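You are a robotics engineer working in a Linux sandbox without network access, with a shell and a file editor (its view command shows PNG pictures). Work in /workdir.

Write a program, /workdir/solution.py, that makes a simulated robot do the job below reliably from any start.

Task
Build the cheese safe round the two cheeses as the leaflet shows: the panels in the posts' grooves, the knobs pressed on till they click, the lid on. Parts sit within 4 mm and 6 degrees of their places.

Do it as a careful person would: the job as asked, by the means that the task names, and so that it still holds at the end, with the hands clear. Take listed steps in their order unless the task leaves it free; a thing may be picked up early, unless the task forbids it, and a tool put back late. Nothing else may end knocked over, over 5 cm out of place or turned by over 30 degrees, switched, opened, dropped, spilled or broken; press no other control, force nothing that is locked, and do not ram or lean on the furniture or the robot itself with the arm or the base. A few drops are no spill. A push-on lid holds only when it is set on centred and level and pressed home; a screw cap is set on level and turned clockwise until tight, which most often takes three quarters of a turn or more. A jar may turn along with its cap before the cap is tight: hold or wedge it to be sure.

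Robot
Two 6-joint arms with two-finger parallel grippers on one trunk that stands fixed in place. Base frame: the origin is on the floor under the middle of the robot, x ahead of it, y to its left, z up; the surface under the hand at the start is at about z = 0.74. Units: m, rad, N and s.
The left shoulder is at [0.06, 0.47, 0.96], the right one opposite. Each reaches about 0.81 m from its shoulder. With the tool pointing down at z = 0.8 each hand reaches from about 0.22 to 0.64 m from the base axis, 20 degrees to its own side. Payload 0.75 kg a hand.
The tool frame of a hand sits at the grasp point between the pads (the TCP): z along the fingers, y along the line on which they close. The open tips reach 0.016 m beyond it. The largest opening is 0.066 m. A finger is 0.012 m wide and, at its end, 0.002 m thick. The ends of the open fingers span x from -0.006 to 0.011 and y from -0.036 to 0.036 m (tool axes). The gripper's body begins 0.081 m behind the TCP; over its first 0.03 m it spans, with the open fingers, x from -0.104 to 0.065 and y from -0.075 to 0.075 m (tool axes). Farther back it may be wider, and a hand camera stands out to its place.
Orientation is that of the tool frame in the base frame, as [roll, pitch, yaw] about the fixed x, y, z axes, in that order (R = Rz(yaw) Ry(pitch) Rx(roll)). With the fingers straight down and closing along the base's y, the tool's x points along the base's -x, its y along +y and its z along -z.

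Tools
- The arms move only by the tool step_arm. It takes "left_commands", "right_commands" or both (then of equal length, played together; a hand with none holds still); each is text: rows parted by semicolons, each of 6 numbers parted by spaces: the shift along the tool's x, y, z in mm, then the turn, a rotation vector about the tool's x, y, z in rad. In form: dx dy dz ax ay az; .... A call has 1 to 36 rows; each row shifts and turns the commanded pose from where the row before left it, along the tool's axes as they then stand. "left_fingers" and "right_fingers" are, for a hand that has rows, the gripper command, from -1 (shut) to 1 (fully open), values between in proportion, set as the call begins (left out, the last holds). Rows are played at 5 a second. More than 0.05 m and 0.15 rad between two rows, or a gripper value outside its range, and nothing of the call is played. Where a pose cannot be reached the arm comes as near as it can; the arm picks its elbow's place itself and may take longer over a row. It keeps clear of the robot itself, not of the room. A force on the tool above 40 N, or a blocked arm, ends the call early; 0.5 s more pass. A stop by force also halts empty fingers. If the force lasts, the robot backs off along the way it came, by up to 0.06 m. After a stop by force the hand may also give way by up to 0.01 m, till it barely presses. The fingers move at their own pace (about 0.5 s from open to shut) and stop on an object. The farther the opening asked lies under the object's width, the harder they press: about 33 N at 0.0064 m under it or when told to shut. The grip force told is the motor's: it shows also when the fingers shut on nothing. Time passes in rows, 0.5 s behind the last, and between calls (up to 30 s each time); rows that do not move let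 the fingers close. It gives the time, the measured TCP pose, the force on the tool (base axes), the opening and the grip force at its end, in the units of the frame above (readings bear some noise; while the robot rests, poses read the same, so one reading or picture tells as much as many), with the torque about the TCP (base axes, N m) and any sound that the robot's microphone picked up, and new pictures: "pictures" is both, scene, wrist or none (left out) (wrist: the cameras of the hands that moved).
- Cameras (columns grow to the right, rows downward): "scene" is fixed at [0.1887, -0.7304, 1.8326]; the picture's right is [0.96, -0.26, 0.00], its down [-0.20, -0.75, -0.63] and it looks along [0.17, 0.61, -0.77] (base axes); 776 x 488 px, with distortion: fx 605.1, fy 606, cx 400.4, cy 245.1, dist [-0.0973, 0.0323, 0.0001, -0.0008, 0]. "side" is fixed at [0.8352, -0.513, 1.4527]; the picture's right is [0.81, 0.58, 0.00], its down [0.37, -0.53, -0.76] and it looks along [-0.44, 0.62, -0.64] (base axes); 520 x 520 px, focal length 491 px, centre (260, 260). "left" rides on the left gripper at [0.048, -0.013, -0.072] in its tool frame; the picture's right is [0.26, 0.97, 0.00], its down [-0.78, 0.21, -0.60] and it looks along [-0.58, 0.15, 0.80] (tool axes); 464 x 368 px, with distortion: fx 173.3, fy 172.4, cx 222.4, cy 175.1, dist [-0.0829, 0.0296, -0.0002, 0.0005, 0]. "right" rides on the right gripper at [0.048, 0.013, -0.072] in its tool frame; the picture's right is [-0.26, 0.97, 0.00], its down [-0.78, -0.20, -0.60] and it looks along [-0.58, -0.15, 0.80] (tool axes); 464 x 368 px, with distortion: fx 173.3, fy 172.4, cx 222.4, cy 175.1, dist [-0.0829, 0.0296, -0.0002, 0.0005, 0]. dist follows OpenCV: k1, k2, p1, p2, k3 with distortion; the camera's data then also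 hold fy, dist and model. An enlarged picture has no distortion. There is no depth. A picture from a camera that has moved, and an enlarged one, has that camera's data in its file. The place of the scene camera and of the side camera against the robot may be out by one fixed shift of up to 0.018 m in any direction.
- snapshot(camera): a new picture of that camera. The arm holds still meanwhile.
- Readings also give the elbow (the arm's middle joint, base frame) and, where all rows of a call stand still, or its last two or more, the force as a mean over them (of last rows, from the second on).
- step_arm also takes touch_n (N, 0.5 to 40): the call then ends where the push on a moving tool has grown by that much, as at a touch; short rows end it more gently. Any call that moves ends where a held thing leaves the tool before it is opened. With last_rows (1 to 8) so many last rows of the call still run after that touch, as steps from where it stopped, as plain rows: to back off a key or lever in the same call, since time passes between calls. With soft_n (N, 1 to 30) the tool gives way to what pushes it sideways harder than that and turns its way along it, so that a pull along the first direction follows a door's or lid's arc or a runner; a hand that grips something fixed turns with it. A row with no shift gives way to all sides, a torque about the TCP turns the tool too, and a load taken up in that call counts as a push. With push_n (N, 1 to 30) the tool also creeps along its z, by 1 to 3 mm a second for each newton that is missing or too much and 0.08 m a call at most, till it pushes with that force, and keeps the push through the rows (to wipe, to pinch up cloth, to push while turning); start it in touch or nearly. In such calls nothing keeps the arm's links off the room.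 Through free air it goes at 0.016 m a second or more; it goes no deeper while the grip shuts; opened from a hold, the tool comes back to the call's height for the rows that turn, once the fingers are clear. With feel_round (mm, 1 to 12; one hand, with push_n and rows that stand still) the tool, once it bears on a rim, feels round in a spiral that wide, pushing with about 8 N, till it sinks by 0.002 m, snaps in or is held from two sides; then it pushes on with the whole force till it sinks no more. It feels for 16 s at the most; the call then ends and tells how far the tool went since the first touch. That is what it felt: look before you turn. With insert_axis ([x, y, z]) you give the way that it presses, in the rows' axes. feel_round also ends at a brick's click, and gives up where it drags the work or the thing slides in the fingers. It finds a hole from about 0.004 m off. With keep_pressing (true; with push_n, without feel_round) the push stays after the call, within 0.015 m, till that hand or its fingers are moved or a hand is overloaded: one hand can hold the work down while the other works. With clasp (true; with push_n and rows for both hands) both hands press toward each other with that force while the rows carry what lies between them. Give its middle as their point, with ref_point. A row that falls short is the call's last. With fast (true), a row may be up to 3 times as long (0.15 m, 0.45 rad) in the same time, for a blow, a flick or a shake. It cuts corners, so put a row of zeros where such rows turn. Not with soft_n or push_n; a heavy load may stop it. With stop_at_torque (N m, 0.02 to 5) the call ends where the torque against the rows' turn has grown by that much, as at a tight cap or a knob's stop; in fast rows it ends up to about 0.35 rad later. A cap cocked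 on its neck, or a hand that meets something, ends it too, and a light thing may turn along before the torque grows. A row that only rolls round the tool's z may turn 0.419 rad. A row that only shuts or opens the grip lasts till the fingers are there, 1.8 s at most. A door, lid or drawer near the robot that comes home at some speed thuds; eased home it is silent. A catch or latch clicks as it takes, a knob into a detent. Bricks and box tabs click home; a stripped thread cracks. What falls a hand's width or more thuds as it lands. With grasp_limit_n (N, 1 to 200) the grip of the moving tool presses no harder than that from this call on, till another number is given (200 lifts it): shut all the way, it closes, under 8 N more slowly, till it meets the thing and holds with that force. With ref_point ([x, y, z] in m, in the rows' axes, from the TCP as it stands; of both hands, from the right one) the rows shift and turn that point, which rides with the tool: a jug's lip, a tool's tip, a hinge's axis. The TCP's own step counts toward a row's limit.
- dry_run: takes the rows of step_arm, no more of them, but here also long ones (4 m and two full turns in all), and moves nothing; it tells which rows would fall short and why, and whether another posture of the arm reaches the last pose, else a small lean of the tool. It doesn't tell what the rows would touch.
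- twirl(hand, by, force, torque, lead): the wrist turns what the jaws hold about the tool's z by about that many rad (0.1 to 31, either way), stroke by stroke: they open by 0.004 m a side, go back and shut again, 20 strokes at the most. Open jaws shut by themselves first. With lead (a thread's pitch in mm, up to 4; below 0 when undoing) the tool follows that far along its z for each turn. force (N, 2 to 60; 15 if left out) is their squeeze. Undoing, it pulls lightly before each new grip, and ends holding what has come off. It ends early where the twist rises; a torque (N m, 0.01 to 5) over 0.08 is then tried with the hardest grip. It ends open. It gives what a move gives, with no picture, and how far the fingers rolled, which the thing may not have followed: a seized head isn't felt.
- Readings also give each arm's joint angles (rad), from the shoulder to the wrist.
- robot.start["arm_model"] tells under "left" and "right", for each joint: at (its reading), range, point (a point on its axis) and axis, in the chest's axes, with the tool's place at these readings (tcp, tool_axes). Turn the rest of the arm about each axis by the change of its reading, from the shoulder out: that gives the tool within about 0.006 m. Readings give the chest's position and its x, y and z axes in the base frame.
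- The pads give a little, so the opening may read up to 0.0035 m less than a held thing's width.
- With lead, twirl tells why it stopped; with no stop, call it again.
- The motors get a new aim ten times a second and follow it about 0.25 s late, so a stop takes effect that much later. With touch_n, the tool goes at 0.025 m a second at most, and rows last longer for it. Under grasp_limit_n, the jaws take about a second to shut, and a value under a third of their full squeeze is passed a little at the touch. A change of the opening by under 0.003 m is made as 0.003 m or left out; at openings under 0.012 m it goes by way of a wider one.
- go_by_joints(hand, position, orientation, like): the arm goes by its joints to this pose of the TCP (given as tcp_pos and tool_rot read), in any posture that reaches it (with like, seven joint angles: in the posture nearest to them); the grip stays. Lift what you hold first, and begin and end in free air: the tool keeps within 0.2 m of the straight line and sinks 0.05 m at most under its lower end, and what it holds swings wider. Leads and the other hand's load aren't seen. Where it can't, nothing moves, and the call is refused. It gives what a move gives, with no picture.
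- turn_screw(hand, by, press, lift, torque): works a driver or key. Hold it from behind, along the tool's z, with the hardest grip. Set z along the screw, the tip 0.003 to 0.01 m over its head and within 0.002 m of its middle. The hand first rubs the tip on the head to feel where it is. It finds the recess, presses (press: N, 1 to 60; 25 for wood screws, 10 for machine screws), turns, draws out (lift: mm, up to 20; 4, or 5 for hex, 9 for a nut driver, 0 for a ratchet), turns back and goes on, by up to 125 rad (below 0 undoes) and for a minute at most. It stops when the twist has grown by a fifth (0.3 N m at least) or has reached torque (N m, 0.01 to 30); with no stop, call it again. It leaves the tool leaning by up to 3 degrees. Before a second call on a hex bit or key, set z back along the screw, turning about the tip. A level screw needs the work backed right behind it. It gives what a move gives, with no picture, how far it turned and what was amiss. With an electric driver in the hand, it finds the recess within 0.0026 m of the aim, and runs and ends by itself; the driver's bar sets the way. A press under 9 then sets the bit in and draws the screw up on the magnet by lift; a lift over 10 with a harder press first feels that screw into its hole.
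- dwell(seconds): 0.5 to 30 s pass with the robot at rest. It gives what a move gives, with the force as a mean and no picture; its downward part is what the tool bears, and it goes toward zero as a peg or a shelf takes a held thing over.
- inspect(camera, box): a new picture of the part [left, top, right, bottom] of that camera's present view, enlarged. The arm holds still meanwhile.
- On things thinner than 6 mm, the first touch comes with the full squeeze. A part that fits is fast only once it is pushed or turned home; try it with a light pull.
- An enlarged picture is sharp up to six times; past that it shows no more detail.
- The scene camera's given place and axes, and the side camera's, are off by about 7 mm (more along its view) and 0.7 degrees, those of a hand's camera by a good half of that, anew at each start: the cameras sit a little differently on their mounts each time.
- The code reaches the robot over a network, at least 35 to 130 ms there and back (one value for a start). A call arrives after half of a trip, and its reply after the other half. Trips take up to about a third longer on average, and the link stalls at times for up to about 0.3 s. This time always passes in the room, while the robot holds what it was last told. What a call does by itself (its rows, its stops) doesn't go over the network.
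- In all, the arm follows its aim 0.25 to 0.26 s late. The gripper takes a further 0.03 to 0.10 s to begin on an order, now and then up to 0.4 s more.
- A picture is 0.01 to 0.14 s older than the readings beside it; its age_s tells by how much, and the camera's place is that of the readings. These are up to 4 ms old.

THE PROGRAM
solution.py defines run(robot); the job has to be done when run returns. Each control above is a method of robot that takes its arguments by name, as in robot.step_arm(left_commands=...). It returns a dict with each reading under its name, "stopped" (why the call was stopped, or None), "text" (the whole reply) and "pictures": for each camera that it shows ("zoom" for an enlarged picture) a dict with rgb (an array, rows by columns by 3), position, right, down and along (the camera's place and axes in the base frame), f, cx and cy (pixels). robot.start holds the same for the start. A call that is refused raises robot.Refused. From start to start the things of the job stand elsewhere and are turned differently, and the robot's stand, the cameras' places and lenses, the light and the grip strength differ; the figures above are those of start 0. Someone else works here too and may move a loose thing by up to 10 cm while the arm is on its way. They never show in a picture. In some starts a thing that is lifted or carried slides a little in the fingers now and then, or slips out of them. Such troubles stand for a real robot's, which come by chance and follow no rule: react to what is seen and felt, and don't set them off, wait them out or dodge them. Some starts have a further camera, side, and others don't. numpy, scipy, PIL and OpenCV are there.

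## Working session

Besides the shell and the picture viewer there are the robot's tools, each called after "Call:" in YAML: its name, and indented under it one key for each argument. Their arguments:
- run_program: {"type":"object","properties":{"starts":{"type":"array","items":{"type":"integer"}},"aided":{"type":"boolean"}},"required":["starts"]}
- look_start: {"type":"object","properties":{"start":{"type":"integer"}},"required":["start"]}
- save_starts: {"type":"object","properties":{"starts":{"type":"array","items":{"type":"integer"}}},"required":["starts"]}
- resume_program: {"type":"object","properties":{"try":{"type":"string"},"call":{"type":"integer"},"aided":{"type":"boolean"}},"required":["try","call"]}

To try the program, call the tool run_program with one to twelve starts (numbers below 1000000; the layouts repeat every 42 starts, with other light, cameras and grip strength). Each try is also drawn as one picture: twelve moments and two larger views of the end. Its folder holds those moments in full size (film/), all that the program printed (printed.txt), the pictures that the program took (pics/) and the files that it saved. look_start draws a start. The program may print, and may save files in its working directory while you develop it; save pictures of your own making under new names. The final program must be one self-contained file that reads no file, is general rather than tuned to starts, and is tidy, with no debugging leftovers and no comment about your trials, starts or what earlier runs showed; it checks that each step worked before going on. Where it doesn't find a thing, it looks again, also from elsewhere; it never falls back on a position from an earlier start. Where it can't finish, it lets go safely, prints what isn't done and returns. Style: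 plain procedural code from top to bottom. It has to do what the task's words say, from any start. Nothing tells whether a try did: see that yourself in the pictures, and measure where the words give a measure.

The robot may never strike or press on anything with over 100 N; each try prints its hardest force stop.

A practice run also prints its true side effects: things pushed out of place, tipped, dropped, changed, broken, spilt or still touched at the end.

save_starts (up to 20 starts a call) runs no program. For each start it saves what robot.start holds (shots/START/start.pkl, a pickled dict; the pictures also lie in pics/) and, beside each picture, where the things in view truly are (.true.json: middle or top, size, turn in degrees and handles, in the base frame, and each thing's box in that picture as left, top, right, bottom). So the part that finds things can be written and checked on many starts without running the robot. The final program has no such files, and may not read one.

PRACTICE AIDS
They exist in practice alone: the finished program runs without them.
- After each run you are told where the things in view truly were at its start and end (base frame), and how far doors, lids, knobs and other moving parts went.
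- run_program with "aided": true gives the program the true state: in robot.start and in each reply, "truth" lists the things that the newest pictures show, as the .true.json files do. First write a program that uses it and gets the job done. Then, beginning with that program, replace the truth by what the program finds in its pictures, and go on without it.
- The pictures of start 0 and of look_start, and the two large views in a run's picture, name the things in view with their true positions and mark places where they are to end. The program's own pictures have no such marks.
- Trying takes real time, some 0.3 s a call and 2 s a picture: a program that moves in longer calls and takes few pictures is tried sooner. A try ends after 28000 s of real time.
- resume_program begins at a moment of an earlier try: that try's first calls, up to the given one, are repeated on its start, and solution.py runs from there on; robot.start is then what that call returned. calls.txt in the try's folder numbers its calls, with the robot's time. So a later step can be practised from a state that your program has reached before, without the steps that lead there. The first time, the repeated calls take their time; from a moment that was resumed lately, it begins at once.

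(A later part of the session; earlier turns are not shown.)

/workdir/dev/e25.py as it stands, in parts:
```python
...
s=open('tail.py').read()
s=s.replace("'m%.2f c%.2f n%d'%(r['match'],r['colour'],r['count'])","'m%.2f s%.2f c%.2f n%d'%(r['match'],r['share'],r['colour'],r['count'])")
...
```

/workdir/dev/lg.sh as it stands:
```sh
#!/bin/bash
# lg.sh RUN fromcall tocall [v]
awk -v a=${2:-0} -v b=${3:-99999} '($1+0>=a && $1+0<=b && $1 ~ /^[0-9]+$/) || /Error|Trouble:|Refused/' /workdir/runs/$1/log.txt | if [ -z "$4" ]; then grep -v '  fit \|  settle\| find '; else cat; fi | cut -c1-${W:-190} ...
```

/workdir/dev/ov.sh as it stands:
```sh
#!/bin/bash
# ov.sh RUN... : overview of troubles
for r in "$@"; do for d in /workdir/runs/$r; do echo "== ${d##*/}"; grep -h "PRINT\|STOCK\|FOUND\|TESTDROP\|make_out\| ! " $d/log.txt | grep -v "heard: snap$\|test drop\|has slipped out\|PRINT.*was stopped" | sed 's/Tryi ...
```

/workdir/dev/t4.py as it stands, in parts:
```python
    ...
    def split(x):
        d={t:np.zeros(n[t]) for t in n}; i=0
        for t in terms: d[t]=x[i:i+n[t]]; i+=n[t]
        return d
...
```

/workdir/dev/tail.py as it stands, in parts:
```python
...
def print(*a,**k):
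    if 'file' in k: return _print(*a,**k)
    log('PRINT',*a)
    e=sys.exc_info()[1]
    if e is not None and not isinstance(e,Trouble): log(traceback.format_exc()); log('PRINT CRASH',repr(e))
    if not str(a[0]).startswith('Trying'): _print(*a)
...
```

Call:
run_program:
  starts: [288,289,290,291,294,295,296,297,298,299]

```text
start 288: the program ran to its end; ended at 1757 s after 1485 calls; force stops 0; side effects: none; picture: runs/039_start288/film.png
truly, at the start (base frame, m): cheese safe base middle [0.5, 0.161, 0.754], turned -96.0 degrees; grooved corner post middle [0.316, 0.491, 0.823], turned -84.0 degrees; grooved corner post middle [0.322, 0.435, 0.823], turned -174.0 degrees; grooved corner post middle [0.328, 0.38, 0.823], turned -174.0 degrees; grooved corner post middle [0.334, 0.324, 0.823], turned 6.0 degrees; gauze panel middle [0.324, -0.076, 0.802], turned -94.0 degrees; gauze panel middle [0.365, -0.079, 0.802], turned -94.0 degrees; gauze panel middle [0.407, -0.082, 0.802], turned -94.0 degrees; gauze panel middle [0.449, -0.085, 0.802], turned -94.0 degrees; small clay saucer middle [0.332, 0.601, 0.75], turned 88.0 degrees; small hard cheese middle [0.343, -0.272, 0.762], turned -65.0 degrees; small clay saucer middle [0.45, 0.616, 0.75], turned 142.0 degrees; small hard cheese middle [0.481, -0.288, 0.762], turned -165.0 degrees; top frame middle [0.532, 0.394, 0.746], turned -90.0 degrees; green safe lid middle [0.587, -0.097, 0.758], turned -78.0 degrees; red corner knob middle [0.347, 0.16, 0.751], turned -117.0 degrees
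truly, at the end (base frame, m): cheese safe base middle [0.479, 0.35, 0.754], turned -84.0 degrees; grooved corner post middle [0.555, 0.443, 0.829], turned -174.0 degrees; grooved corner post middle [0.573, 0.274, 0.829], turned 96.0 degrees; grooved corner post middle [0.385, 0.425, 0.829], turned -84.0 degrees; grooved corner post middle [0.404, 0.256, 0.829], turned 6.0 degrees; gauze panel middle [0.47, 0.434, 0.825], turned 6.0 degrees; gauze panel middle [0.488, 0.265, 0.825], turned 6.0 degrees; gauze panel middle [0.395, 0.34, 0.825], turned 96.0 degrees; gauze panel middle [0.564, 0.358, 0.825], turned -84.0 degrees; small clay saucer middle [0.445, 0.377, 0.76], turned 4.0 degrees; small hard cheese middle [0.446, 0.378, 0.777], turned 72.0 degrees; small clay saucer middle [0.511, 0.321, 0.76], turned 96.0 degrees; small hard cheese middle [0.509, 0.32, 0.777], turned -147.0 degrees; top frame middle [0.479, 0.35, 0.89], turned -84.0 degrees; green safe lid middle [0.478, 0.35, 0.907], turned -84.0 degrees; red corner knob middle [0.573, 0.274, 0.907], turned 61.0 degrees
The cheese safe is built.

start 289: the program ran to its end; ended at 1915 s after 1601 calls; force stops 0; side effects: none; picture: runs/039_start289/film.png
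truly, at the start (base frame, m): cheese safe base middle [0.489, 0.154, 0.754], turned -85.0 degrees; grooved corner post middle [0.358, 0.491, 0.823], turned -91.0 degrees; grooved corner post middle [0.356, 0.435, 0.823], turned 179.0 degrees; grooved corner post middle [0.354, 0.379, 0.823], turned 179.0 degrees; grooved corner post middle [0.353, 0.323, 0.823], turned -1.0 degrees; gauze panel middle [0.323, -0.085, 0.802], turned -92.0 degrees; gauze panel middle [0.365, -0.086, 0.802], turned -92.0 degrees; gauze panel middle [0.407, -0.088, 0.802], turned -92.0 degrees; gauze panel middle [0.449, -0.089, 0.802], turned -92.0 degrees; small clay saucer middle [0.346, 0.594, 0.75], turned -133.0 degrees; small hard cheese middle [0.533, -0.243, 0.762], turned -13.0 degrees; small clay saucer middle [0.561, 0.609, 0.75], turned 164.0 degrees; small hard cheese middle [0.414, -0.282, 0.762], turned 43.0 degrees; top frame middle [0.53, 0.404, 0.746], turned -89.0 degrees; green safe lid middle [0.594, -0.071, 0.758], turned -91.0 degrees; red corner knob middle [0.297, 0.068, 0.751], turned -114.0 degrees
truly, at the end (base frame, m): cheese safe base middle [0.502, 0.336, 0.754], turned -92.0 degrees; grooved corner post middle [0.59, 0.418, 0.829], turned 178.0 degrees; grooved corner post middle [0.584, 0.248, 0.829], turned 88.0 degrees; grooved corner post middle [0.42, 0.423, 0.829], turned -92.0 degrees; grooved corner post middle [0.414, 0.253, 0.829], turned -2.0 degrees; gauze panel middle [0.505, 0.42, 0.825], turned -2.0 degrees; gauze panel middle [0.499, 0.251, 0.825], turned -2.0 degrees; gauze panel middle [0.417, 0.338, 0.825], turned 88.0 degrees; gauze panel middle [0.587, 0.333, 0.825], turned -92.0 degrees; small clay saucer middle [0.472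, 0.368, 0.76], turned 114.0 degrees; small hard cheese middle [0.472, 0.368, 0.777], turned -3.0 degrees; small clay saucer middle [0.531, 0.303, 0.76], turned 117.0 degrees; small hard cheese middle [0.531, 0.302, 0.777], turned 146.0 degrees; top frame middle [0.502, 0.336, 0.89], turned -92.0 degrees; green safe lid middle [0.501, 0.337, 0.907], turned -92.0 degrees; red corner knob middle [0.414, 0.253, 0.907], turned -46.0 degrees
The cheese safe is built.

start 290: the program ran to its end; ended at 2034 s after 1554 calls; force stops 0; side effects: none; picture: runs/039_start290/film.png
truly, at the start (base frame, m): cheese safe base middle [0.505, 0.118, 0.754], turned -93.0 degrees; grooved corner post middle [0.341, 0.474, 0.823], turned -85.0 degrees; grooved corner post middle [0.346, 0.418, 0.823], turned -175.0 degrees; grooved corner post middle [0.35, 0.362, 0.823], turned -175.0 degrees; grooved corner post middle [0.355, 0.306, 0.823], turned 5.0 degrees; gauze panel middle [0.331, -0.133, 0.802], turned -91.0 degrees; gauze panel middle [0.373, -0.133, 0.802], turned -91.0 degrees; gauze panel middle [0.415, -0.134, 0.802], turned -91.0 degrees; gauze panel middle [0.457, -0.135, 0.802], turned -91.0 degrees; small clay saucer middle [0.395, 0.621, 0.75], turned 102.0 degrees; small hard cheese middle [0.323, -0.328, 0.762], turned -175.0 degrees; small clay saucer middle [0.499, 0.57, 0.75], turned 18.0 degrees; small hard cheese middle [0.548, -0.291, 0.762], turned -104.0 degrees; top frame middle [0.516, 0.346, 0.746], turned -94.0 degrees; green safe lid middle [0.611, -0.137, 0.758], turned -92.0 degrees; red corner knob middle [0.346, 0.225, 0.751], turned 118.0 degrees
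truly, at the end (base frame, m): cheese safe base middle [0.502, 0.323, 0.754], turned -86.0 degrees; grooved corner post middle [0.58, 0.413, 0.829], turned -176.0 degrees; grooved corner post middle [0.592, 0.244, 0.829], turned 94.0 degrees; grooved corner post middle [0.411, 0.402, 0.829], turned -86.0 degrees; grooved corner post middle [0.423, 0.232, 0.829], turned 4.0 degrees; gauze panel middle [0.495, 0.407, 0.825], turned 4.0 degrees; gauze panel middle [0.586, 0.329, 0.825], turned -86.0 degrees; gauze panel middle [0.417, 0.317, 0.825], turned -86.0 degrees; gauze panel middle [0.507, 0.238, 0.825], turned 4.0 degrees; small clay saucer middle [0.469, 0.35, 0.76], turned 75.0 degrees; small hard cheese middle [0.535, 0.294, 0.777], turned -60.0 degrees; small clay saucer middle [0.533, 0.294, 0.76], turned -47.0 degrees; small hard cheese middle [0.468, 0.351, 0.777], turned -71.0 degrees; top frame middle [0.502, 0.323, 0.89], turned -86.0 degrees; green safe lid middle [0.501, 0.322, 0.907], turned -86.0 degrees; red corner knob middle [0.58, 0.413, 0.907], turned -37.0 degrees
The cheese safe is built.

start 291: the program ran to its end; ended at 1835 s after 1517 calls; force stops 0; side effects: none; picture: runs/039_start291/film.png
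truly, at the start (base frame, m): cheese safe base middle [0.477, 0.168, 0.754], turned -94.0 degrees; grooved corner post middle [0.359, 0.497, 0.823], turned -90.0 degrees; grooved corner post middle [0.359, 0.441, 0.823], turned -180.0 degrees; grooved corner post middle [0.36, 0.385, 0.823], turned -180.0 degrees; grooved corner post middle [0.361, 0.33, 0.823], turned 0.0 degrees; gauze panel middle [0.33, -0.058, 0.802], turned -92.0 degrees; gauze panel middle [0.372, -0.059, 0.802], turned -92.0 degrees; gauze panel middle [0.414, -0.061, 0.802], turned -92.0 degrees; gauze panel middle [0.456, -0.062, 0.802], turned -92.0 degrees; small clay saucer middle [0.429, 0.61, 0.75], turned 174.0 degrees; small hard cheese middle [0.451, -0.295, 0.762], turned 167.0 degrees; small clay saucer middle [0.667, 0.581, 0.75], turned 133.0 degrees; small hard cheese middle [0.608, -0.237, 0.762], turned 40.0 degrees; top frame middle [0.53, 0.39, 0.746], turned -90.0 degrees; green safe lid middle [0.618, -0.034, 0.758], turned -90.0 degrees; red corner knob middle [0.295, 0.358, 0.751], turned -59.0 degrees
truly, at the end (base frame, m): cheese safe base middle [0.503, 0.349, 0.754], turned -90.0 degrees; grooved corner post middle [0.588, 0.434, 0.829], turned 180.0 degrees; grooved corner post middle [0.588, 0.264, 0.829], turned 90.0 degrees; grooved corner post middle [0.418, 0.264, 0.829], turned 0.0 degrees; gauze panel middle [0.503, 0.434, 0.825], turned 0.0 degrees; gauze panel middle [0.502, 0.264, 0.825], turned 0.0 degrees; gauze panel middle [0.418, 0.349, 0.825], turned -90.0 degrees; gauze panel middle [0.588, 0.349, 0.825], turned -90.0 degrees; small clay saucer middle [0.533, 0.319, 0.76], turned 119.0 degrees; small hard cheese middle [0.533, 0.319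, 0.777], turned 159.0 degrees; small clay saucer middle [0.471, 0.379, 0.76], turned -177.0 degrees; small hard cheese middle [0.472, 0.381, 0.777], turned 110.0 degrees; top frame middle [0.503, 0.349, 0.89], turned -90.0 degrees; green safe lid middle [0.503, 0.349, 0.907], turned -90.0 degrees; red corner knob middle [0.588, 0.264, 0.907], turned -148.0 degrees; red corner knob middle [0.588, 0.434, 0.907], turned 109.0 degrees
The cheese safe is built.

start 294: the program ran to its end; ended at 1876 s after 1384 calls; force stops 0; side effects: none; picture: runs/039_start294/film.png
truly, at the start (base frame, m): cheese safe base middle [0.492, 0.131, 0.754], turned -85.0 degrees; grooved corner post middle [0.38, 0.468, 0.823], turned -93.0 degrees; grooved corner post middle [0.378, 0.413, 0.823], turned 177.0 degrees; grooved corner post middle [0.375, 0.357, 0.823], turned 177.0 degrees; grooved corner post middle [0.373, 0.301, 0.823], turned -3.0 degrees; gauze panel middle [0.32, -0.134, 0.802], turned -80.0 degrees; gauze panel middle [0.362, -0.127, 0.802], turned -80.0 degrees; gauze panel middle [0.403, -0.12, 0.802], turned -80.0 degrees; gauze panel middle [0.444, -0.113, 0.802], turned -80.0 degrees; small clay saucer middle [0.419, 0.563, 0.75], turned -66.0 degrees; small hard cheese middle [0.398, -0.279, 0.762], turned -89.0 degrees; small clay saucer middle [0.544, 0.625, 0.75], turned -128.0 degrees; small hard cheese middle [0.533, -0.235, 0.762], turned 165.0 degrees; top frame middle [0.546, 0.386, 0.746], turned 82.0 degrees; green safe lid middle [0.595, -0.102, 0.758], turned -89.0 degrees; red corner knob middle [0.302, 0.061, 0.751], turned -39.0 degrees
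truly, at the end (base frame, m): cheese safe base middle [0.527, 0.319, 0.754], turned -86.0 degrees; grooved corner post middle [0.605, 0.41, 0.829], turned -176.0 degrees; grooved corner post middle [0.618, 0.24, 0.829], turned 94.0 degrees; grooved corner post middle [0.436, 0.397, 0.829], turned -85.0 degrees; grooved corner post middle [0.448, 0.228, 0.829], turned 4.0 degrees; gauze panel middle [0.52, 0.404, 0.825], turned 4.0 degrees; gauze panel middle [0.532, 0.234, 0.825], turned 4.0 degrees; gauze panel middle [0.612, 0.325, 0.825], turned -86.0 degrees; gauze panel middle [0.442, 0.313, 0.825], turned -86.0 degrees; small clay saucer middle [0.558, 0.29, 0.76], turned -93.0 degrees; small hard cheese middle [0.559, 0.291, 0.777], turned -96.0 degrees; small clay saucer middle [0.493, 0.348, 0.76], turned 104.0 degrees; small hard cheese middle [0.493, 0.348, 0.777], turned 138.0 degrees; top frame middle [0.527, 0.319, 0.89], turned 94.0 degrees; green safe lid middle [0.527, 0.318, 0.907], turned -86.0 degrees; red corner knob middle [0.605, 0.41, 0.907], turned 26.0 degrees
The cheese safe is built.

start 295: the program ran to its end; ended at 1804 s after 1418 calls; force stops 0; side effects: none; picture: runs/039_start295/film.png
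truly, at the start (base frame, m): cheese safe base middle [0.553, 0.205, 0.754], turned -84.0 degrees; grooved corner post middle [0.329, 0.484, 0.823], turned -90.0 degrees; grooved corner post middle [0.328, 0.428, 0.823], turned 180.0 degrees; grooved corner post middle [0.328, 0.372, 0.823], turned 180.0 degrees; grooved corner post middle [0.327, 0.317, 0.823], turned 0.0 degrees; gauze panel middle [0.308, -0.023, 0.802], turned -89.0 degrees; gauze panel middle [0.35, -0.022, 0.802], turned -89.0 degrees; gauze panel middle [0.392, -0.021, 0.802], turned -89.0 degrees; gauze panel middle [0.434, -0.021, 0.802], turned -89.0 degrees; small clay saucer middle [0.34, 0.611, 0.75], turned 96.0 degrees; small hard cheese middle [0.319, -0.237, 0.762], turned -37.0 degrees; small clay saucer middle [0.496, 0.698, 0.75], turned -162.0 degrees; small hard cheese middle [0.444, -0.197, 0.762], turned -172.0 degrees; top frame middle [0.551, 0.45, 0.746], turned -98.0 degrees; green safe lid middle [0.59, -0.057, 0.758], turned 88.0 degrees; red corner knob middle [0.403, 0.31, 0.751], turned -136.0 degrees
truly, at the end (base frame, m): cheese safe base middle [0.471, 0.366, 0.754], turned -90.0 degrees; grooved corner post middle [0.556, 0.281, 0.829], turned 90.0 degrees; grooved corner post middle [0.556, 0.451, 0.829], turned -180.0 degrees; grooved corner post middle [0.386, 0.45, 0.829], turned -90.0 degrees; grooved corner post middle [0.387, 0.28, 0.829], turned 0.0 degrees; gauze panel middle [0.471, 0.45, 0.825], turned 0.0 degrees; gauze panel middle [0.471, 0.28, 0.825], turned 0.0 degrees; gauze panel middle [0.387, 0.366, 0.825], turned -90.0 degrees; small clay saucer middle [0.441, 0.396, 0.76], turned 23.0 degrees; small hard cheese middle [0.502, 0.333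, 0.777], turned -65.0 degrees; small clay saucer middle [0.501, 0.335, 0.76], turned 109.0 degrees; small hard cheese middle [0.44, 0.397, 0.777], turned 176.0 degrees; top frame middle [0.471, 0.366, 0.89], turned -90.0 degrees; green safe lid middle [0.47, 0.367, 0.907], turned 90.0 degrees; red corner knob middle [0.386, 0.45, 0.907], turned -148.0 degrees; red corner knob middle [0.555, 0.451, 0.907], turned 119.0 degrees
The cheese safe is built.

start 296: the program ran to its end; ended at 1782 s after 1405 calls; force stops 0; side effects: none; picture: runs/039_start296/film.png
truly, at the start (base frame, m): cheese safe base middle [0.494, 0.146, 0.754], turned -80.0 degrees; grooved corner post middle [0.332, 0.519, 0.823], turned -84.0 degrees; grooved corner post middle [0.338, 0.463, 0.823], turned -174.0 degrees; grooved corner post middle [0.344, 0.407, 0.823], turned -174.0 degrees; grooved corner post middle [0.35, 0.352, 0.823], turned 6.0 degrees; gauze panel middle [0.332, -0.078, 0.802], turned -90.0 degrees; gauze panel middle [0.374, -0.078, 0.802], turned -90.0 degrees; gauze panel middle [0.416, -0.078, 0.802], turned -90.0 degrees; gauze panel middle [0.458, -0.078, 0.802], turned -90.0 degrees; small clay saucer middle [0.377, 0.639, 0.75], turned -161.0 degrees; small hard cheese middle [0.425, -0.257, 0.762], turned -100.0 degrees; small clay saucer middle [0.502, 0.639, 0.75], turned -176.0 degrees; small hard cheese middle [0.501, -0.3, 0.762], turned -16.0 degrees; top frame middle [0.562, 0.388, 0.746], turned 4.0 degrees; green safe lid middle [0.586, -0.077, 0.758], turned -7.0 degrees; red corner knob middle [0.338, 0.164, 0.751], turned -149.0 degrees
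truly, at the end (base frame, m): cheese safe base middle [0.5, 0.352, 0.754], turned -80.0 degrees; grooved corner post middle [0.569, 0.451, 0.829], turned -170.0 degrees; grooved corner post middle [0.598, 0.283, 0.829], turned 100.0 degrees; grooved corner post middle [0.43, 0.254, 0.829], turned 10.0 degrees; gauze panel middle [0.485, 0.436, 0.825], turned 10.0 degrees; gauze panel middle [0.514, 0.268, 0.825], turned 10.0 degrees; gauze panel middle [0.584, 0.367, 0.825], turned -80.0 degrees; small clay saucer middle [0.465, 0.378, 0.76], turned 100.0 degrees; small hard cheese middle [0.464, 0.378, 0.777], turned -97.0 degrees; small clay saucer middle [0.534, 0.327, 0.76], turned 147.0 degrees; small hard cheese middle [0.535, 0.327, 0.777], turned 5.0 degrees; top frame middle [0.5, 0.352, 0.89], turned 100.0 degrees; green safe lid middle [0.501, 0.351, 0.907], turned 10.0 degrees; red corner knob middle [0.43, 0.254, 0.907], turned -139.0 degrees; red corner knob middle [0.598, 0.283, 0.907], turned -97.0 degrees; red corner knob middle [0.569, 0.45, 0.907], turned -25.0 degrees
The cheese safe is built.

start 297: the program ran to its end; ended at 1832 s after 1397 calls; force stops 0; side effects: none; picture: runs/039_start297/film.png
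truly, at the start (base frame, m): cheese safe base middle [0.499, 0.095, 0.754], turned -9.0 degrees; grooved corner post middle [0.345, 0.419, 0.823], turned -90.0 degrees; grooved corner post middle [0.345, 0.363, 0.823], turned 180.0 degrees; grooved corner post middle [0.345, 0.307, 0.823], turned 180.0 degrees; grooved corner post middle [0.345, 0.251, 0.823], turned 0.0 degrees; gauze panel middle [0.352, -0.129, 0.802], turned -97.0 degrees; gauze panel middle [0.393, -0.134, 0.802], turned -97.0 degrees; gauze panel middle [0.435, -0.14, 0.802], turned -97.0 degrees; gauze panel middle [0.477, -0.145, 0.802], turned -97.0 degrees; small clay saucer middle [0.347, 0.542, 0.75], turned 150.0 degrees; small hard cheese middle [0.376, -0.412, 0.762], turned 113.0 degrees; small clay saucer middle [0.515, 0.543, 0.75], turned -165.0 degrees; small hard cheese middle [0.478, -0.287, 0.762], turned -99.0 degrees; top frame middle [0.541, 0.362, 0.746], turned -88.0 degrees; green safe lid middle [0.623, -0.242, 0.758], turned -111.0 degrees; red corner knob middle [0.282, 0.272, 0.751], turned 15.0 degrees
truly, at the end (base frame, m): cheese safe base middle [0.501, 0.3, 0.754], turned -1.0 degrees; grooved corner post middle [0.587, 0.384, 0.829], turned 179.0 degrees; grooved corner post middle [0.585, 0.214, 0.829], turned 89.0 degrees; grooved corner post middle [0.417, 0.386, 0.829], turned -91.0 degrees; grooved corner post middle [0.415, 0.216, 0.829], turned -1.0 degrees; gauze panel middle [0.499, 0.215, 0.825], turned -1.0 degrees; gauze panel middle [0.586, 0.298, 0.825], turned -91.0 degrees; gauze panel middle [0.416, 0.301, 0.825], turned -91.0 degrees; gauze panel middle [0.502, 0.385, 0.825], turned -1.0 degrees; small clay saucer middle [0.532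, 0.33, 0.76], turned -11.0 degrees; small hard cheese middle [0.533, 0.331, 0.777], turned 112.0 degrees; small clay saucer middle [0.471, 0.269, 0.76], turned 157.0 degrees; small hard cheese middle [0.47, 0.269, 0.777], turned -102.0 degrees; top frame middle [0.502, 0.299, 0.89], turned -91.0 degrees; green safe lid middle [0.502, 0.299, 0.907], turned -91.0 degrees; red corner knob middle [0.585, 0.214, 0.907], turned -76.0 degrees
The cheese safe is built.

start 298: the program ran to its end; ended at 1706 s after 1453 calls; force stops 0; side effects: none; picture: runs/039_start298/film.png
truly, at the start (base frame, m): cheese safe base middle [0.485, 0.172, 0.754], turned -91.0 degrees; grooved corner post middle [0.347, 0.518, 0.823], turned -80.0 degrees; grooved corner post middle [0.356, 0.463, 0.823], turned -170.0 degrees; grooved corner post middle [0.366, 0.408, 0.823], turned -170.0 degrees; grooved corner post middle [0.375, 0.353, 0.823], turned 10.0 degrees; gauze panel middle [0.32, -0.122, 0.802], turned -88.0 degrees; gauze panel middle [0.362, -0.121, 0.802], turned -88.0 degrees; gauze panel middle [0.404, -0.119, 0.802], turned -88.0 degrees; gauze panel middle [0.446, -0.117, 0.802], turned -88.0 degrees; small clay saucer middle [0.351, 0.67, 0.75], turned 25.0 degrees; small hard cheese middle [0.439, 0.026, 0.762], turned -4.0 degrees; small clay saucer middle [0.529, 0.57, 0.75], turned 94.0 degrees; small hard cheese middle [0.42, -0.378, 0.762], turned 129.0 degrees; top frame middle [0.556, 0.403, 0.746], turned -88.0 degrees; green safe lid middle [0.633, -0.197, 0.758], turned -1.0 degrees; red corner knob middle [0.33, 0.273, 0.751], turned -97.0 degrees
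truly, at the end (base frame, m): cheese safe base middle [0.503, 0.445, 0.754], turned -81.0 degrees; grooved corner post middle [0.6, 0.375, 0.829], turned 98.0 degrees; grooved corner post middle [0.574, 0.542, 0.829], turned -171.0 degrees; grooved corner post middle [0.406, 0.516, 0.829], turned -81.0 degrees; grooved corner post middle [0.433, 0.348, 0.829], turned 8.0 degrees; gauze panel middle [0.49, 0.529, 0.825], turned 9.0 degrees; gauze panel middle [0.516, 0.361, 0.825], turned 9.0 degrees; gauze panel middle [0.587, 0.459, 0.825], turned -81.0 degrees; gauze panel middle [0.419, 0.432, 0.825], turned -81.0 degrees; small clay saucer middle [0.467, 0.47, 0.76], turned -18.0 degrees; small hard cheese middle [0.537, 0.419, 0.777], turned 78.0 degrees; small clay saucer middle [0.536, 0.419, 0.76], turned 32.0 degrees; small hard cheese middle [0.467, 0.471, 0.777], turned 150.0 degrees; top frame middle [0.503, 0.446, 0.89], turned -81.0 degrees; green safe lid middle [0.503, 0.445, 0.907], turned 9.0 degrees; red corner knob middle [0.433, 0.348, 0.907], turned -63.0 degrees
The cheese safe is built.

start 299: the program ran to its end; ended at 1961 s after 1632 calls; force stops 0; side effects: none; picture: runs/039_start299/film.png
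truly, at the start (base frame, m): cheese safe base middle [0.44, 0.05, 0.754], turned -90.0 degrees; grooved corner post middle [0.335, 0.382, 0.823], turned -96.0 degrees; grooved corner post middle [0.329, 0.326, 0.823], turned 174.0 degrees; grooved corner post middle [0.323, 0.271, 0.823], turned 174.0 degrees; grooved corner post middle [0.317, 0.215, 0.823], turned -6.0 degrees; gauze panel middle [0.278, -0.166, 0.802], turned -90.0 degrees; gauze panel middle [0.32, -0.165, 0.802], turned -90.0 degrees; gauze panel middle [0.362, -0.165, 0.802], turned -90.0 degrees; gauze panel middle [0.404, -0.165, 0.802], turned -90.0 degrees; small clay saucer middle [0.293, 0.484, 0.75], turned -83.0 degrees; small hard cheese middle [0.343, -0.451, 0.762], turned -128.0 degrees; small clay saucer middle [0.455, 0.507, 0.75], turned 29.0 degrees; small hard cheese middle [0.314, -0.328, 0.762], turned 105.0 degrees; top frame middle [0.537, 0.325, 0.746], turned -87.0 degrees; green safe lid middle [0.578, -0.289, 0.758], turned 169.0 degrees; red corner knob middle [0.627, 0.109, 0.751], turned 167.0 degrees
truly, at the end (base frame, m): cheese safe base middle [0.462, 0.226, 0.754], turned -97.0 degrees; grooved corner post middle [0.557, 0.3, 0.829], turned 173.0 degrees; grooved corner post middle [0.537, 0.131, 0.829], turned 82.0 degrees; grooved corner post middle [0.388, 0.32, 0.829], turned -96.0 degrees; grooved corner post middle [0.368, 0.151, 0.829], turned -7.0 degrees; gauze panel middle [0.451, 0.142, 0.825], turned -7.0 degrees; gauze panel middle [0.547, 0.215, 0.825], turned -97.0 degrees; gauze panel middle [0.378, 0.235, 0.825], turned -97.0 degrees; gauze panel middle [0.473, 0.31, 0.825], turned -7.0 degrees; small clay saucer middle [0.435, 0.26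, 0.76], turned 138.0 degrees; small hard cheese middle [0.49, 0.192, 0.777], turned -67.0 degrees; small clay saucer middle [0.489, 0.192, 0.76], turned 12.0 degrees; small hard cheese middle [0.436, 0.26, 0.777], turned 67.0 degrees; top frame middle [0.463, 0.226, 0.89], turned -97.0 degrees; green safe lid middle [0.462, 0.226, 0.907], turned 173.0 degrees; red corner knob middle [0.388, 0.32, 0.907], turned -75.0 degrees
The cheese safe is built.
```

```bash
cd /workdir; W=130 N=9 bash dev/ov.sh '039_*' | grep -v "make_out\|is built"; ls runs/039_start288 | grep -v "^ck\|\.pkl" | head -20; ls runs/039_start288/film | head -30; df -h . | tail -1
```

```text
== 039_start288
== 039_start289
 551 754 ! step_arm stopped in row 13 (left hand): the held thing left the tool
 579 796 FOUND cheese [422.9 172.7 761.8] lean 1 askew False on None TRUE None
 863 1072 ! step_arm stopped in row 7 (left hand): the held thing left the tool
 893 1125 FOUND panel [318. -86.4 802.4] lean 0 askew False on panel_rack TRUE None
== 039_start290
1329 1724 PRINT the knob is not where it was.
1355 1764 FOUND knob [ 406.6 -242.5 750.1] lean 1 askew False on None TRUE None
== 039_start291
1276 1556 STOCK moved [('knob', array([444.2, 169.9, 739.8]))]
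1276 1556 PRINT the knob has moved.
1443 1741 PRINT a straight move is out of reach.
== 039_start294
 149 285 STOCK moved [('saucer', array([625.9, 613. , 739.5]))]
 149 285 PRINT the saucer has moved.
== 039_start295
 131 267 STOCK moved [('saucer', array([507.4, 635.2, 740.2]))]
 131 267 PRINT the saucer has moved.
== 039_start296
 228 406 STOCK moved [('frame', array([638.1, 461.9, 740.3]))]
 228 406 PRINT the frame has moved.
== 039_start297
== 039_start298
 259 400 STOCK moved [('panel_rack', array([ 408.2, -104.3, 737.2]))]
 259 400 PRINT the panel_rack has moved.
 750 926 PRINT the panel has moved.
== 039_start299
 535 738 STOCK moved [('cheese', array([ 282.5, -405.7, 741.3]))]
 535 738 PRINT the cheese has moved.
calls.txt
film
film.png
log.txt
p0008.png
p0009.png
p0012.png
p0013.png
p0016.png
p0017.png
p0020.png
p0021.png
p0024.png
p0025.png
p0028.png
p0029.png
p0032.png
p0033.png
p0036.png
p0037.png
00_0s.png
01_87s.png
02_190s.png
03_334s.png
04_523s.png
05_637s.png
06_889s.png
07_1097s.png
08_1321s.png
09_1454s.png
10_1657s.png
11_1757s.png
/dev/vda        252G   46G   37G  56% /
```

```bash
cd /workdir && python dev/build.py final && python dev/lint.py && grep -n "#" solution.py | grep -v "# -----" | cut -c1-150 | head -70; echo; grep -n -i "open(\|pickle\|truth\|imwrite\|np.save\|np.load\|debug\|trial\b\|start [0-9]\|sleep\|import \|print(" solution.py | cut -c1-150
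```

```text
2856 lines
imports ok
unused ['run'] twice []
2857 [(120, 0), (125, 0), (130, 0), (135, 0), (140, 0)]
22:LINK = {}      # the robot and its last reply
23:ARM = {}       # per hand: joints, calibration, friction, what it holds
24:CAMERA = {}    # per camera: lens, place, colour of the table
25:THINGS = []    # everything that is known on the table
26:ROOM = {}      # fixed obstacles
101:# A shape has edges (two ends and two face normals) to fit to pictures, convex solids that hide and
102:# collide, and points on its skin that are tested against the solids of other shapes.
248:# The arm's own shapes: a finger is drawn for the +y side with its pad at y = 0.
303:# Joint vectors are in terms of the readings.  An arm's calibration turns them into true poses: it holds
304:# joint offsets (6), the camera's shift on the hand (6), the shoulder's shift (6) and each joint's sag (6).
314:STIFFNESS = np.array([50, 265, 227, 12, 37, 10])    # N m / rad
497:        # Where red is cut off, hues pale and turn yellow.
1139:# A thing has a kind, a pose and the thing that it sits in ('on'; None on the table or in a hand).  Also noted:
1140:# whether it is seated in the safe, has clicked there and how often it was pressed, its slot in a rack ('home'),
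1141:# whether it is lost, lies askew after a fall, may have been shaken out of its seat or is so cramped that the fingers
1142:# come barely open, whether a post's model is turned to its grooves, and the grasps that failed on it.
1352:# Per kind, in mm: where the pads take it, how many like ways round it can be taken, its width there, the opening
1353:# to come with, how far above its seat it starts to enter it, how high it is brought, and the points that enter.
2394:# Knobs, cheeses and posts are turned over in steps, being laid down and taken anew.  Per kind: the heights on its
2395:# axis (mm) at which it is taken for that, and the leans in which it can rest.  Panels and saucers change hands.

7:import functools
8:import itertools
10:import cv2
11:import numpy as np
12:from numpy.linalg import inv
13:from scipy.optimize import least_squares
14:from scipy.spatial import ConvexHull
15:from scipy.spatial.transform import Rotation
2806:            print('Trying again: %s.' % trouble)
2818:            print('Trying again: %s.' % trouble)
2849:        print('Giving up: %s.' % trouble)
2854:            print('The %s arm could not stand clear: %s.' % (hand, trouble))
2856:    print('Not done: %s.' % '; '.join(undone) if undone else 'The cheese safe is built.')
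```

```bash
cd /workdir && W=170 bash dev/lg.sh 039_start298 250 266 | head -30; echo; W=170 bash dev/lg.sh 039_start298 738 775 | head -30; echo; W=170 bash dev/lg.sh 039_start291 1415 1470 | head -40; python - <<'EOF'
import cv2,glob,numpy as np
f=sorted(glob.glob('/workdir/runs/039_start298/film/*s.png')); print([x.split('/')[-1] for x in f])
ims=[cv2.imread(x)[60:470,230:680] for x in (f[0],f[2],f[3],f[4],f[6],f[-1])]
cv2.imwrite('/workdir/dev/m1.png',np.vstack([np.hstack(ims[:3]),np.hstack(ims[3:])]))
EOF
```

```text
 253 388 approach left knob [636.7 195.4 739.2] tilt 22
 259 400 STOCK moved [('panel_rack', array([ 408.2, -104.3, 737.2]))]
 259 400 PRINT Trying again: the panel_rack has moved.
 259 400 ===== recover cpu 61 wall 419
 263 400 approach left knob [636.7 195.4 739.2] tilt 22

 742 917 seated post [ 0. 0. 0. -0. -0. 0.]
 742 917 ===== panel cpu 123 wall 992
 742 917 approach left panel [ 345.3 -106.3 742.2] tilt 15
 750 926 PRINT Trying again: the panel has moved.
 750 926 ===== recover cpu 125 wall 1002
 754 926 ===== panel cpu 125 wall 1005
 754 926 approach left panel [ 339.4 -117. 743.6] tilt 22
 767 938 lower 0.0 [-0.5 0.4 -0.7 -2. -0.6 -1.6] F [-8.2 15.7 0.3]
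 769 940 closed 4.9 31.1
 774 943 grip moved 2.3 w 4.9
 774 943 set_into left
 774 943 ===== set cpu 127 wall 1022

1426 1721 lower 0.0 [ 0.2 0.6 0.1 0. 1.3 -0. ] F [-20.2 -14.2 4.1]
1428 1723 closed 22.0 33.5
1433 1726 grip moved 1.9 w 22.0
1433 1726 set_down right [404. 140. 740.]
1438 1733 grip moved 13.7 w 21.8
1443 1741 PRINT Trying again: a straight move is out of reach.
1443 1741 ===== recover cpu 185 wall 1837
1448 1742 put_away right
1448 1742 set_down right [392. 140. 740.]
1453 1746 grip moved 1.6 w 21.8
1459 1755 lower 0.0 [ 0.9 0.4 0.3 -1.7 0.7 3.9] F [-4. -7.7 2.9]
1464 1760 ===== lid cpu 190 wall 1860
1466 1770 approach left lid [391.4 140.1 736.6] tilt 0
['00_0s.png', '01_83s.png', '02_232s.png', '03_379s.png', '04_519s.png', '05_650s.png', '06_865s.png', '07_1011s.png', '08_1208s.png', '09_1333s.png', '10_1592s.png', '11_1706s.png']
```

View /workdir/dev/m1.png

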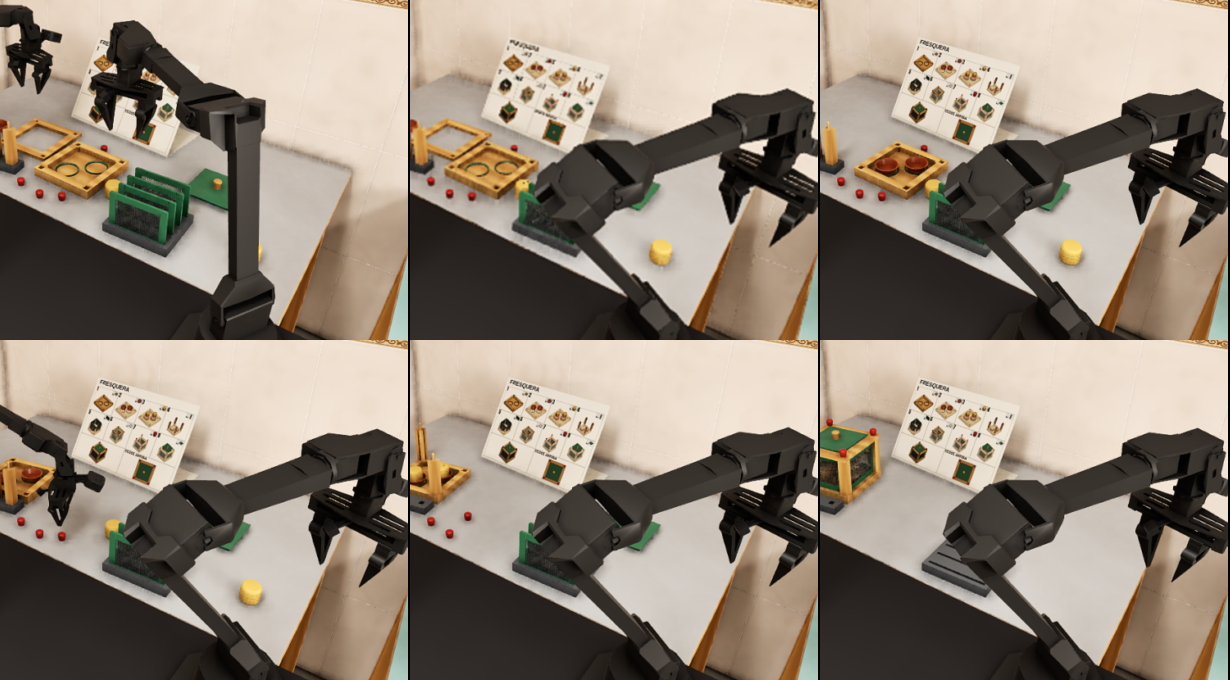

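```bash
cd /workdir && sed -n '/^def take_stock/,/^def [a-z_]*(.*):$/p' dev/src/65_things.py | head -5; sed -n 95,212p dev/src/65_things.py; W=170 bash dev/lg.sh 039_start298 0 260 | grep -i "rack\|STOCK" | head
```

```text
def take_stock(names):
    """Looks with these cameras whether anything on the table has moved, and notes where to.  Gives what has."""
    views = [take_picture(name) for name in names]
    groups = [group_of(t) for t in THINGS if not (t['on'] or t['lost'] or holder_of(t))]
    return [group[0] for group in groups if not in_place(group, views) and has_moved(group, views)]
    points = corners_of(things)
    points = points[::len(points) // 100 + 1]
    within = inside(view['lens'], pixels(view['lens'], apply(inv(view['pose']), points)))
    return np.mean(within & ~hidden(points, view['pose'][:3, 3], solids(shapes_of(all_but(things)) + view['robot'])))


def best_views(views, point, count):
    """The views that show the point largest, well inside the picture and not behind the robot."""
    def size(view):
        seen = apply(inv(view['pose']), point[None])
        framed = inside(view['lens'], pixels(view['lens'], seen), 15)[0]
        if not framed or hidden(point[None], view['pose'][:3, 3], solids(view['robot']))[0]:
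            return 0
        return view['lens']['f'][0] / norm(seen[0])
    return sorted(views, key=size)[-count:]


def find_group(things, views, area, known, least=0.0):
    """Searches the area for things that form one body, in a place that none of the known things takes up.

    Moves them there and gives the merit of the match, or 0 if no fit has more than the least merit.
    """
    origin, kind = level_pose(things[0]), things[0]['kind']
    upright = lean_of(things[0]['pose']) < 0.5 or lean_of(things[0]['pose']) > 2.6
    period = 1 if kind in ROUND and upright else 90 if kind in ('frame', 'lid') else 360
    yaws = yaw_of(origin) + np.radians(np.arange(0, period, 4))
    taken, before = solids(shapes_of(known)), [t['pose'] for t in things]
    alike = [t for t in known if t['kind'] in ROUND and TINT[t['kind']] == TINT[kind]]
    places = search(cuts_of(things, origin), views, area, yaws, 8, 0.02, alike)
    best, merit, first = before, 0.0, None
    for score, place in places:
        for thing, T in zip(things, before):
            thing['pose'] = place @ inv(origin) @ T
        cores = solids(shapes_of(things))[1][:, :3]
        if score < max(0.35 if kind == 'knob' else 0.2, 0.75 * (first or 0)) or clearance(cores, taken) < 0:
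            continue
        pictures = best_views(views, things[0]['pose'][:3, 3], 5)
        if max(shown_share(things, picture) for picture in pictures) < 0.3:
            continue
        fit = rough_fit(things, pictures)
        if convincing(fit) and merit_of(fit) > least and score * merit_of(fit) > merit:
            best, merit = [fit['motion'] @ t['pose'] for t in things], score * merit_of(fit)
            first = first or score
    for thing, T in zip(things, best):
        thing['pose'] = T
    return merit


def in_place(things, views):
    """Whether one of the views shows the things where they are noted, or none of them shows that place at all."""
    shown = False
    for view in best_views(views, things[0]['pose'][:3, 3], 3)[::-1]:
        fit, place = rough_fit(things, [view]), things[0]['pose'][:3, 3]
        if fit['match'] > 0.62 and fit['colour'] > 0.55 and norm(apply(fit['motion'], place) - place) < 0.01:
            return True
        shown |= fit['count'] >= 16 and shown_share(things, view) > 0.55
    return not shown


def has_moved(things, views):
    """Searches for a group round its place.  Where it fits better elsewhere, that is noted."""
    before = things[0]['pose']
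    here = rough_fit(things, best_views(views, before[:3, 3], 5))
    find_group(things, views, around(before[:3, 3], 0.135), all_but(things), merit_of(here) * (here['count'] >= 20))
    if displacement(things[0], before) > 0.012:
        return True
    move_things(things, before @ inv(things[0]['pose']))
    return False


def take_stock(names):
    """Looks with these cameras whether anything on the table has moved, and notes where to.  Gives what has."""
    views = [take_picture(name) for name in names]
    groups = [group_of(t) for t in THINGS if not (t['on'] or t['lost'] or holder_of(t))]
    return [group[0] for group in groups if not in_place(group, views) and has_moved(group, views)]


def look_round(jitter=0.0):
    """Whole views of the table from both hands' lookouts and from the fixed cameras."""
    views = []
    for hand in HANDS:
        park(OTHER[hand])
        for x, y in LOOKOUTS[hand]:
            target = np.array([x + 0.05 + jitter, y - jitter, TABLE])
            eye = target + unit((SHOULDER[hand] - target) * (1, 1, 0)) * (0.1 + jitter) + (0, 0, 0.4)
            travel(hand, gaze(eye, target, hand, 0.0, ahead=0.1))
            views.append(take_picture(hand))
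    park('right')
    return views + [take_picture(name) for name in fixed_cameras()]


def survey(base, views):
    """Finds all the parts."""
    THINGS[:] = [new_thing('base', base)]
    post_rack, panel_rack = new_thing('post_rack'), new_thing('panel_rack')
    panels = [new_thing('panel', shift(y=y * MM, z=TABLE + 5 * MM), panel_rack) for _, y in PANEL_SLOTS]
    posts = [new_thing('post', shift(x=x * MM, z=TABLE + 22 * MM), post_rack) for x, _ in POST_SLOTS]
    wanted = [[new_thing('frame')], [new_thing('lid')], [panel_rack] + panels, [post_rack] + posts]
    wanted += [[new_thing(kind)] for kind in ['saucer'] * 2 + ['cheese'] * 2 + ['knob'] * 4]
    views = views[::4]
    for jitter in (0.0, 0.05, -0.04):
        views = views + look_round(jitter)
        for things in list(wanted):
            if find_group(things, views, WHOLE_TABLE, THINGS):
                THINGS.extend(things)
                wanted = [other for other in wanted if other is not things]
        if not wanted:
            break
    else:
        raise Trouble('not found: ' + ', '.join(things[-1]['kind'] for things in wanted))
    ground = corners_of(THINGS)[:, :2]
    LINK['ground'] = ConvexHull(ground).equations
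    LINK['middle'] = base[1, 3]
    near = ground[np.abs(ground[:, 1] - base[1, 3]) < 0.12, 0].max()
    lean = pose(ry(0.3), (max(near + 0.025, 0.66), base[1, 3], TABLE))
    ROOM['leaflet'] = box_shape((0, -0.25, -0.05), (0.3, 0.4, 0.4))[0], lean
    del ROOM['unknown']
 259 400 STOCK moved [('panel_rack', array([ 408.2, -104.3, 737.2]))]
 259 400 PRINT Trying again: the panel_rack has moved.
```

```bash
cd /workdir/dev && cat t76.py | head -40; grep -n "def ck\|def pic\|def load" -A10 t*.py | head -70; ls ../runs/039_start298 | grep "025[0-9]\|026[0-3]"; sed -n 252,264p ../runs/039_start298/calls.txt | cut -c1-120; sed -n 62,95p src/65_things.py
```

```text
# free fits of seated things of a kind whenever the base was located
from ld import *
run,kind=sys.argv[1:3]; a,b=map(int,sys.argv[3:5])
D=load(run); ck(run); TH={e['pic']['id']:e['things'] for e in D if e['tag']=='pic' and e['pic']}; seen=set()
ST=[(x*MM,y*MM,2*MM,-y/50,x/50,0) for x,y in((4,0),(-4,0),(0,4),(0,-4))]
for e in D:
    if e['tag']=='fit' and e['gauge'] in HANDS and e['items'][0][0]=='base' and tuple(e['widths'])==FINE and e['call'] not in seen and a<=e['call']<=b:
        seen.add(e['call']); P=[full(p,e['dir']) for p in e['pics']]; THINGS[:]=TH[e['pics'][-1]['id']]; G=group_of(THINGS[0])
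        move_things(G,e['res']['motion']@e['items'][0][1]@inv(G[0]['pose'])); s='%d %d'%(e['call'],len(P))
        for t in G:
            if t['kind']==kind:
                f=fit_freely(t,P,e['gauge'],t['pose'],[3*MM]*3+[0.05]*3,ST); seat=min((G[0]['pose']@T for T in SEATS[kind]),key=lambda T:norm((T-t['pose'])[:3,3]))
                s+=' | %s lean %3.0f m%.2f n%3d'%(np.round((inv(seat)@f['pose'])[:3,3]*1000,1),1000*lean_of(inv(seat)@f['pose']),f['match'],f['count'])
        print(s,np.round((inv(seat)@f['pose'])[:2,2]*1000) if '|' in s else '')
t32.py:14:def pick_(h,t,g):
t32.py-15-    park_(OTHER[h]); T=t['pose']@g; ARM[h]['width']=size_of(t,'opening'); go(h,T@shift(z=-BACK),ARM[h]['width']); put(h,T); ARM[h]['width']=size_of(t,'width'); take_hold(h,t); put(h,shift(z=0.034)@T); OUT.append(h[0].upper()+t['kind'][:2]+tl(g))
t32.py-16-def drop(h,T):
t32.py-17-    t=ARM[h]['held']; put(h,T@inv(ARM[h]['grip'])); ARM[h].update(held=None,grip=None,width=size_of(t,'opening')); t['pose']=T; put(h,tool_at(h)@shift(z=-BACK))
t32.py-18-def set_down_(h,T):
t32.py-19-    t=ARM[h]['held']; st=stance_of(h,t,LIFT); T=min(like_poses(t,[T]),key=lambda G:st(G@inv(ARM[h]['grip'])))
t32.py-20-    go(h,shift(z=0.034)@T@inv(ARM[h]['grip']),ARM[h]['width']); drop(h,T); OUT[-1]+='>T'
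t32.py-21-def set_into_(h,base,seats,rise,entry):
t32.py-22-    t=ARM[h]['held']; st=stance_of(h,t,size_of(t,'rise')); T=min(like_poses(t,seats),key=lambda G:st(G@inv(ARM[h]['grip']))); OUT[-1]+='(%.1f)'%st(T@inv(ARM[h]['grip']))
t32.py-23-    go(h,shift(z=size_of(t,'rise'))@T@inv(ARM[h]['grip']),ARM[h]['width']); drop(h,T); return inv(base['pose'])@T
t32.py-24-def check_(h,t,seat): t.update(on=THINGS[0],seated=True)
--
t62.py:4:def pick(h,t,g):
t62.py-5-    T=t['pose']@g; ARM[h].update(q=joints_for(h,T,0.1),width=size_of(t,'width')); print('  pick',h,tl(T),'rel',tl(g),ARM[h]['q']); take_hold(h,t); ARM[h]['grip']=inv(g)
t62.py-6-def lay_down(h,T):
t62.py-7-    t=ARM[h]['held']; print('  lay',T[:3,3]*1000,'lean %.0f'%np.degrees(lean_of(T)),tl(T@inv(ARM[h]['grip'])),joints_for(h,T@inv(ARM[h]['grip']),.1))
t62.py-8-    if t['kind']=='knob' and 1<lean_of(T)<2: T=shift(z=-1.5*MM)@pose(Rotation.from_rotvec(0.18*np.cross(T[:3,2],(0,0,1))).as_matrix()@T[:3,:3],T[:3,3])
t62.py-9-    t.update(pose=T,askew=lean_of(T)>.06 or bool(t['home'])); ARM[h].update(held=None)
t62.py-10-def set_into(h,holder,seats,*a):
t62.py-11-    t=ARM[h]['held']; c,T=best_goal(h,seats,LIFT); print('  into rack %.1f'%c,tl(T@inv(ARM[h]['grip']))); t.update(pose=T,on=holder); ARM[h].update(held=None)
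t62.py-12-def hand_over(h,t,g,m):
t62.py-13-    o=OTHER[h]; print('  handover',m[:3,3]*1000,tl(m@inv(ARM[h]['grip'])),tl(m@g),joints_for(h,m@inv(ARM[h]['grip'])),joints_for(o,m@g)); ARM[h].update(held=None); ARM[o].update(held=t,grip=inv(g),width=.005); t['pose']=m
t62.py-14-for f in (pick,lay_down,set_into,hand_over): setattr(sol,f.__name__,f)
--
t7.py:4:def load(run,s):
t7.py-5-    L=pickle.load(open(f'/workdir/runs/{run}/log.pkl','rb')); tr=json.load(open(f'/workdir/shots/{s}/pics/000_scene.true.json'))['things']
t7.py-6-    get=lambda n:[truthpose(t) for t in tr if n in t['name']]; cams={}
t7.py-7-    for c in ('scene','side'):
t7.py-8-        p=pickle.load(open(f'/workdir/shots/{s}/start.pkl','rb'))['pictures'][c]
t7.py-9-        it=[(p,m,T) for m,T in ((frame_m(),get('frame')[0]),(base_m(),get('base')[0]),(lid_m(),get('lid')[0]))]; best=None
t7.py-10-        for dx in (-.015,0,.015):
t7.py-11-            for dy in (-.015,0,.015):
t7.py-12-                C=fitcam(it,campose(p)@step6(np.r_[0,0,0,dx,dy,0]),sig=(4,3,2,2,1.2,1)); sc=sum(fit(m,p,inv(C)@T,sig=(.7,),prior=(1e-5,1e-5))[1]['n'] for p,m,T in it)
t7.py-13-                if best is None or sc>best[0]: best=(sc,C)
t7.py-14-        it+=[(e['pic'],m,get(n)[0]) for e in L for n,m,tg in (('base',base_m(),('base','socket')),('frame',frame_m(),('frame','fhole'))) if e['cam']==c and e['tag'] in tg]
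p0253.png
p0257.png
p0258.png
p0259.png
p0260.png
p0261.png
p0262.png
p0263.png
252 388.4 s step_arm
253 388.5 s inspect
254 391.9 s go_by_joints
255 399.0 s step_arm
256 399.7 s step_arm
257 399.8 s snapshot
258 399.8 s snapshot
259 399.9 s snapshot
260 401.2 s snapshot
261 401.3 s snapshot
262 401.4 s snapshot
263 401.4 s snapshot
264 418.9 s go_by_joints

def standing_body(things, slack):
    """Things as one body that may have slid by slack on the table."""
    turn = 1e-4 if things[0]['kind'] in ROUND and lean_of(things[0]['pose']) < 0.5 else 0.06
    return shapes_of(things), shift(*things[0]['pose'][:3, 3]), [slack, slack, 0.7 * slack, slack, slack, turn]


def rough_fit(things, views):
    return fit_bodies([standing_body(things, 4 * MM)], views, shapes_of(all_but(things)), (4, 2.5, 1.5, 1))[0]


def convincing(fit):
    matched = fit['match'] > 0.5 or fit['share'] > 0.72 and fit['count'] > 200
    return matched and fit['count'] >= 20 and fit['colour'] > (0.4 if fit['count'] > 600 else 0.55)


def merit_of(fit):
    return (fit['match'] + fit['share']) / 2 * fit['colour']


def plausible(fit):
    """Whether a fit is good enough to bear out a pose that is expected anyway."""
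    return convincing(fit) or fit['share'] > 0.55 and fit['colour'] > 0.6 and fit['count'] > 100


def outdoes(fit, other):
    """Whether a fit is clearly better than another."""
    better = merit_of(fit) > 1.08 * merit_of(other) and fit['share'] > other['share'] - 0.02
    return convincing(fit) and (better or not plausible(other))


def shown_share(things, view):
    """How much of the things lies in the view and is not hidden by other things or by the robot."""
    points = corners_of(things)
```

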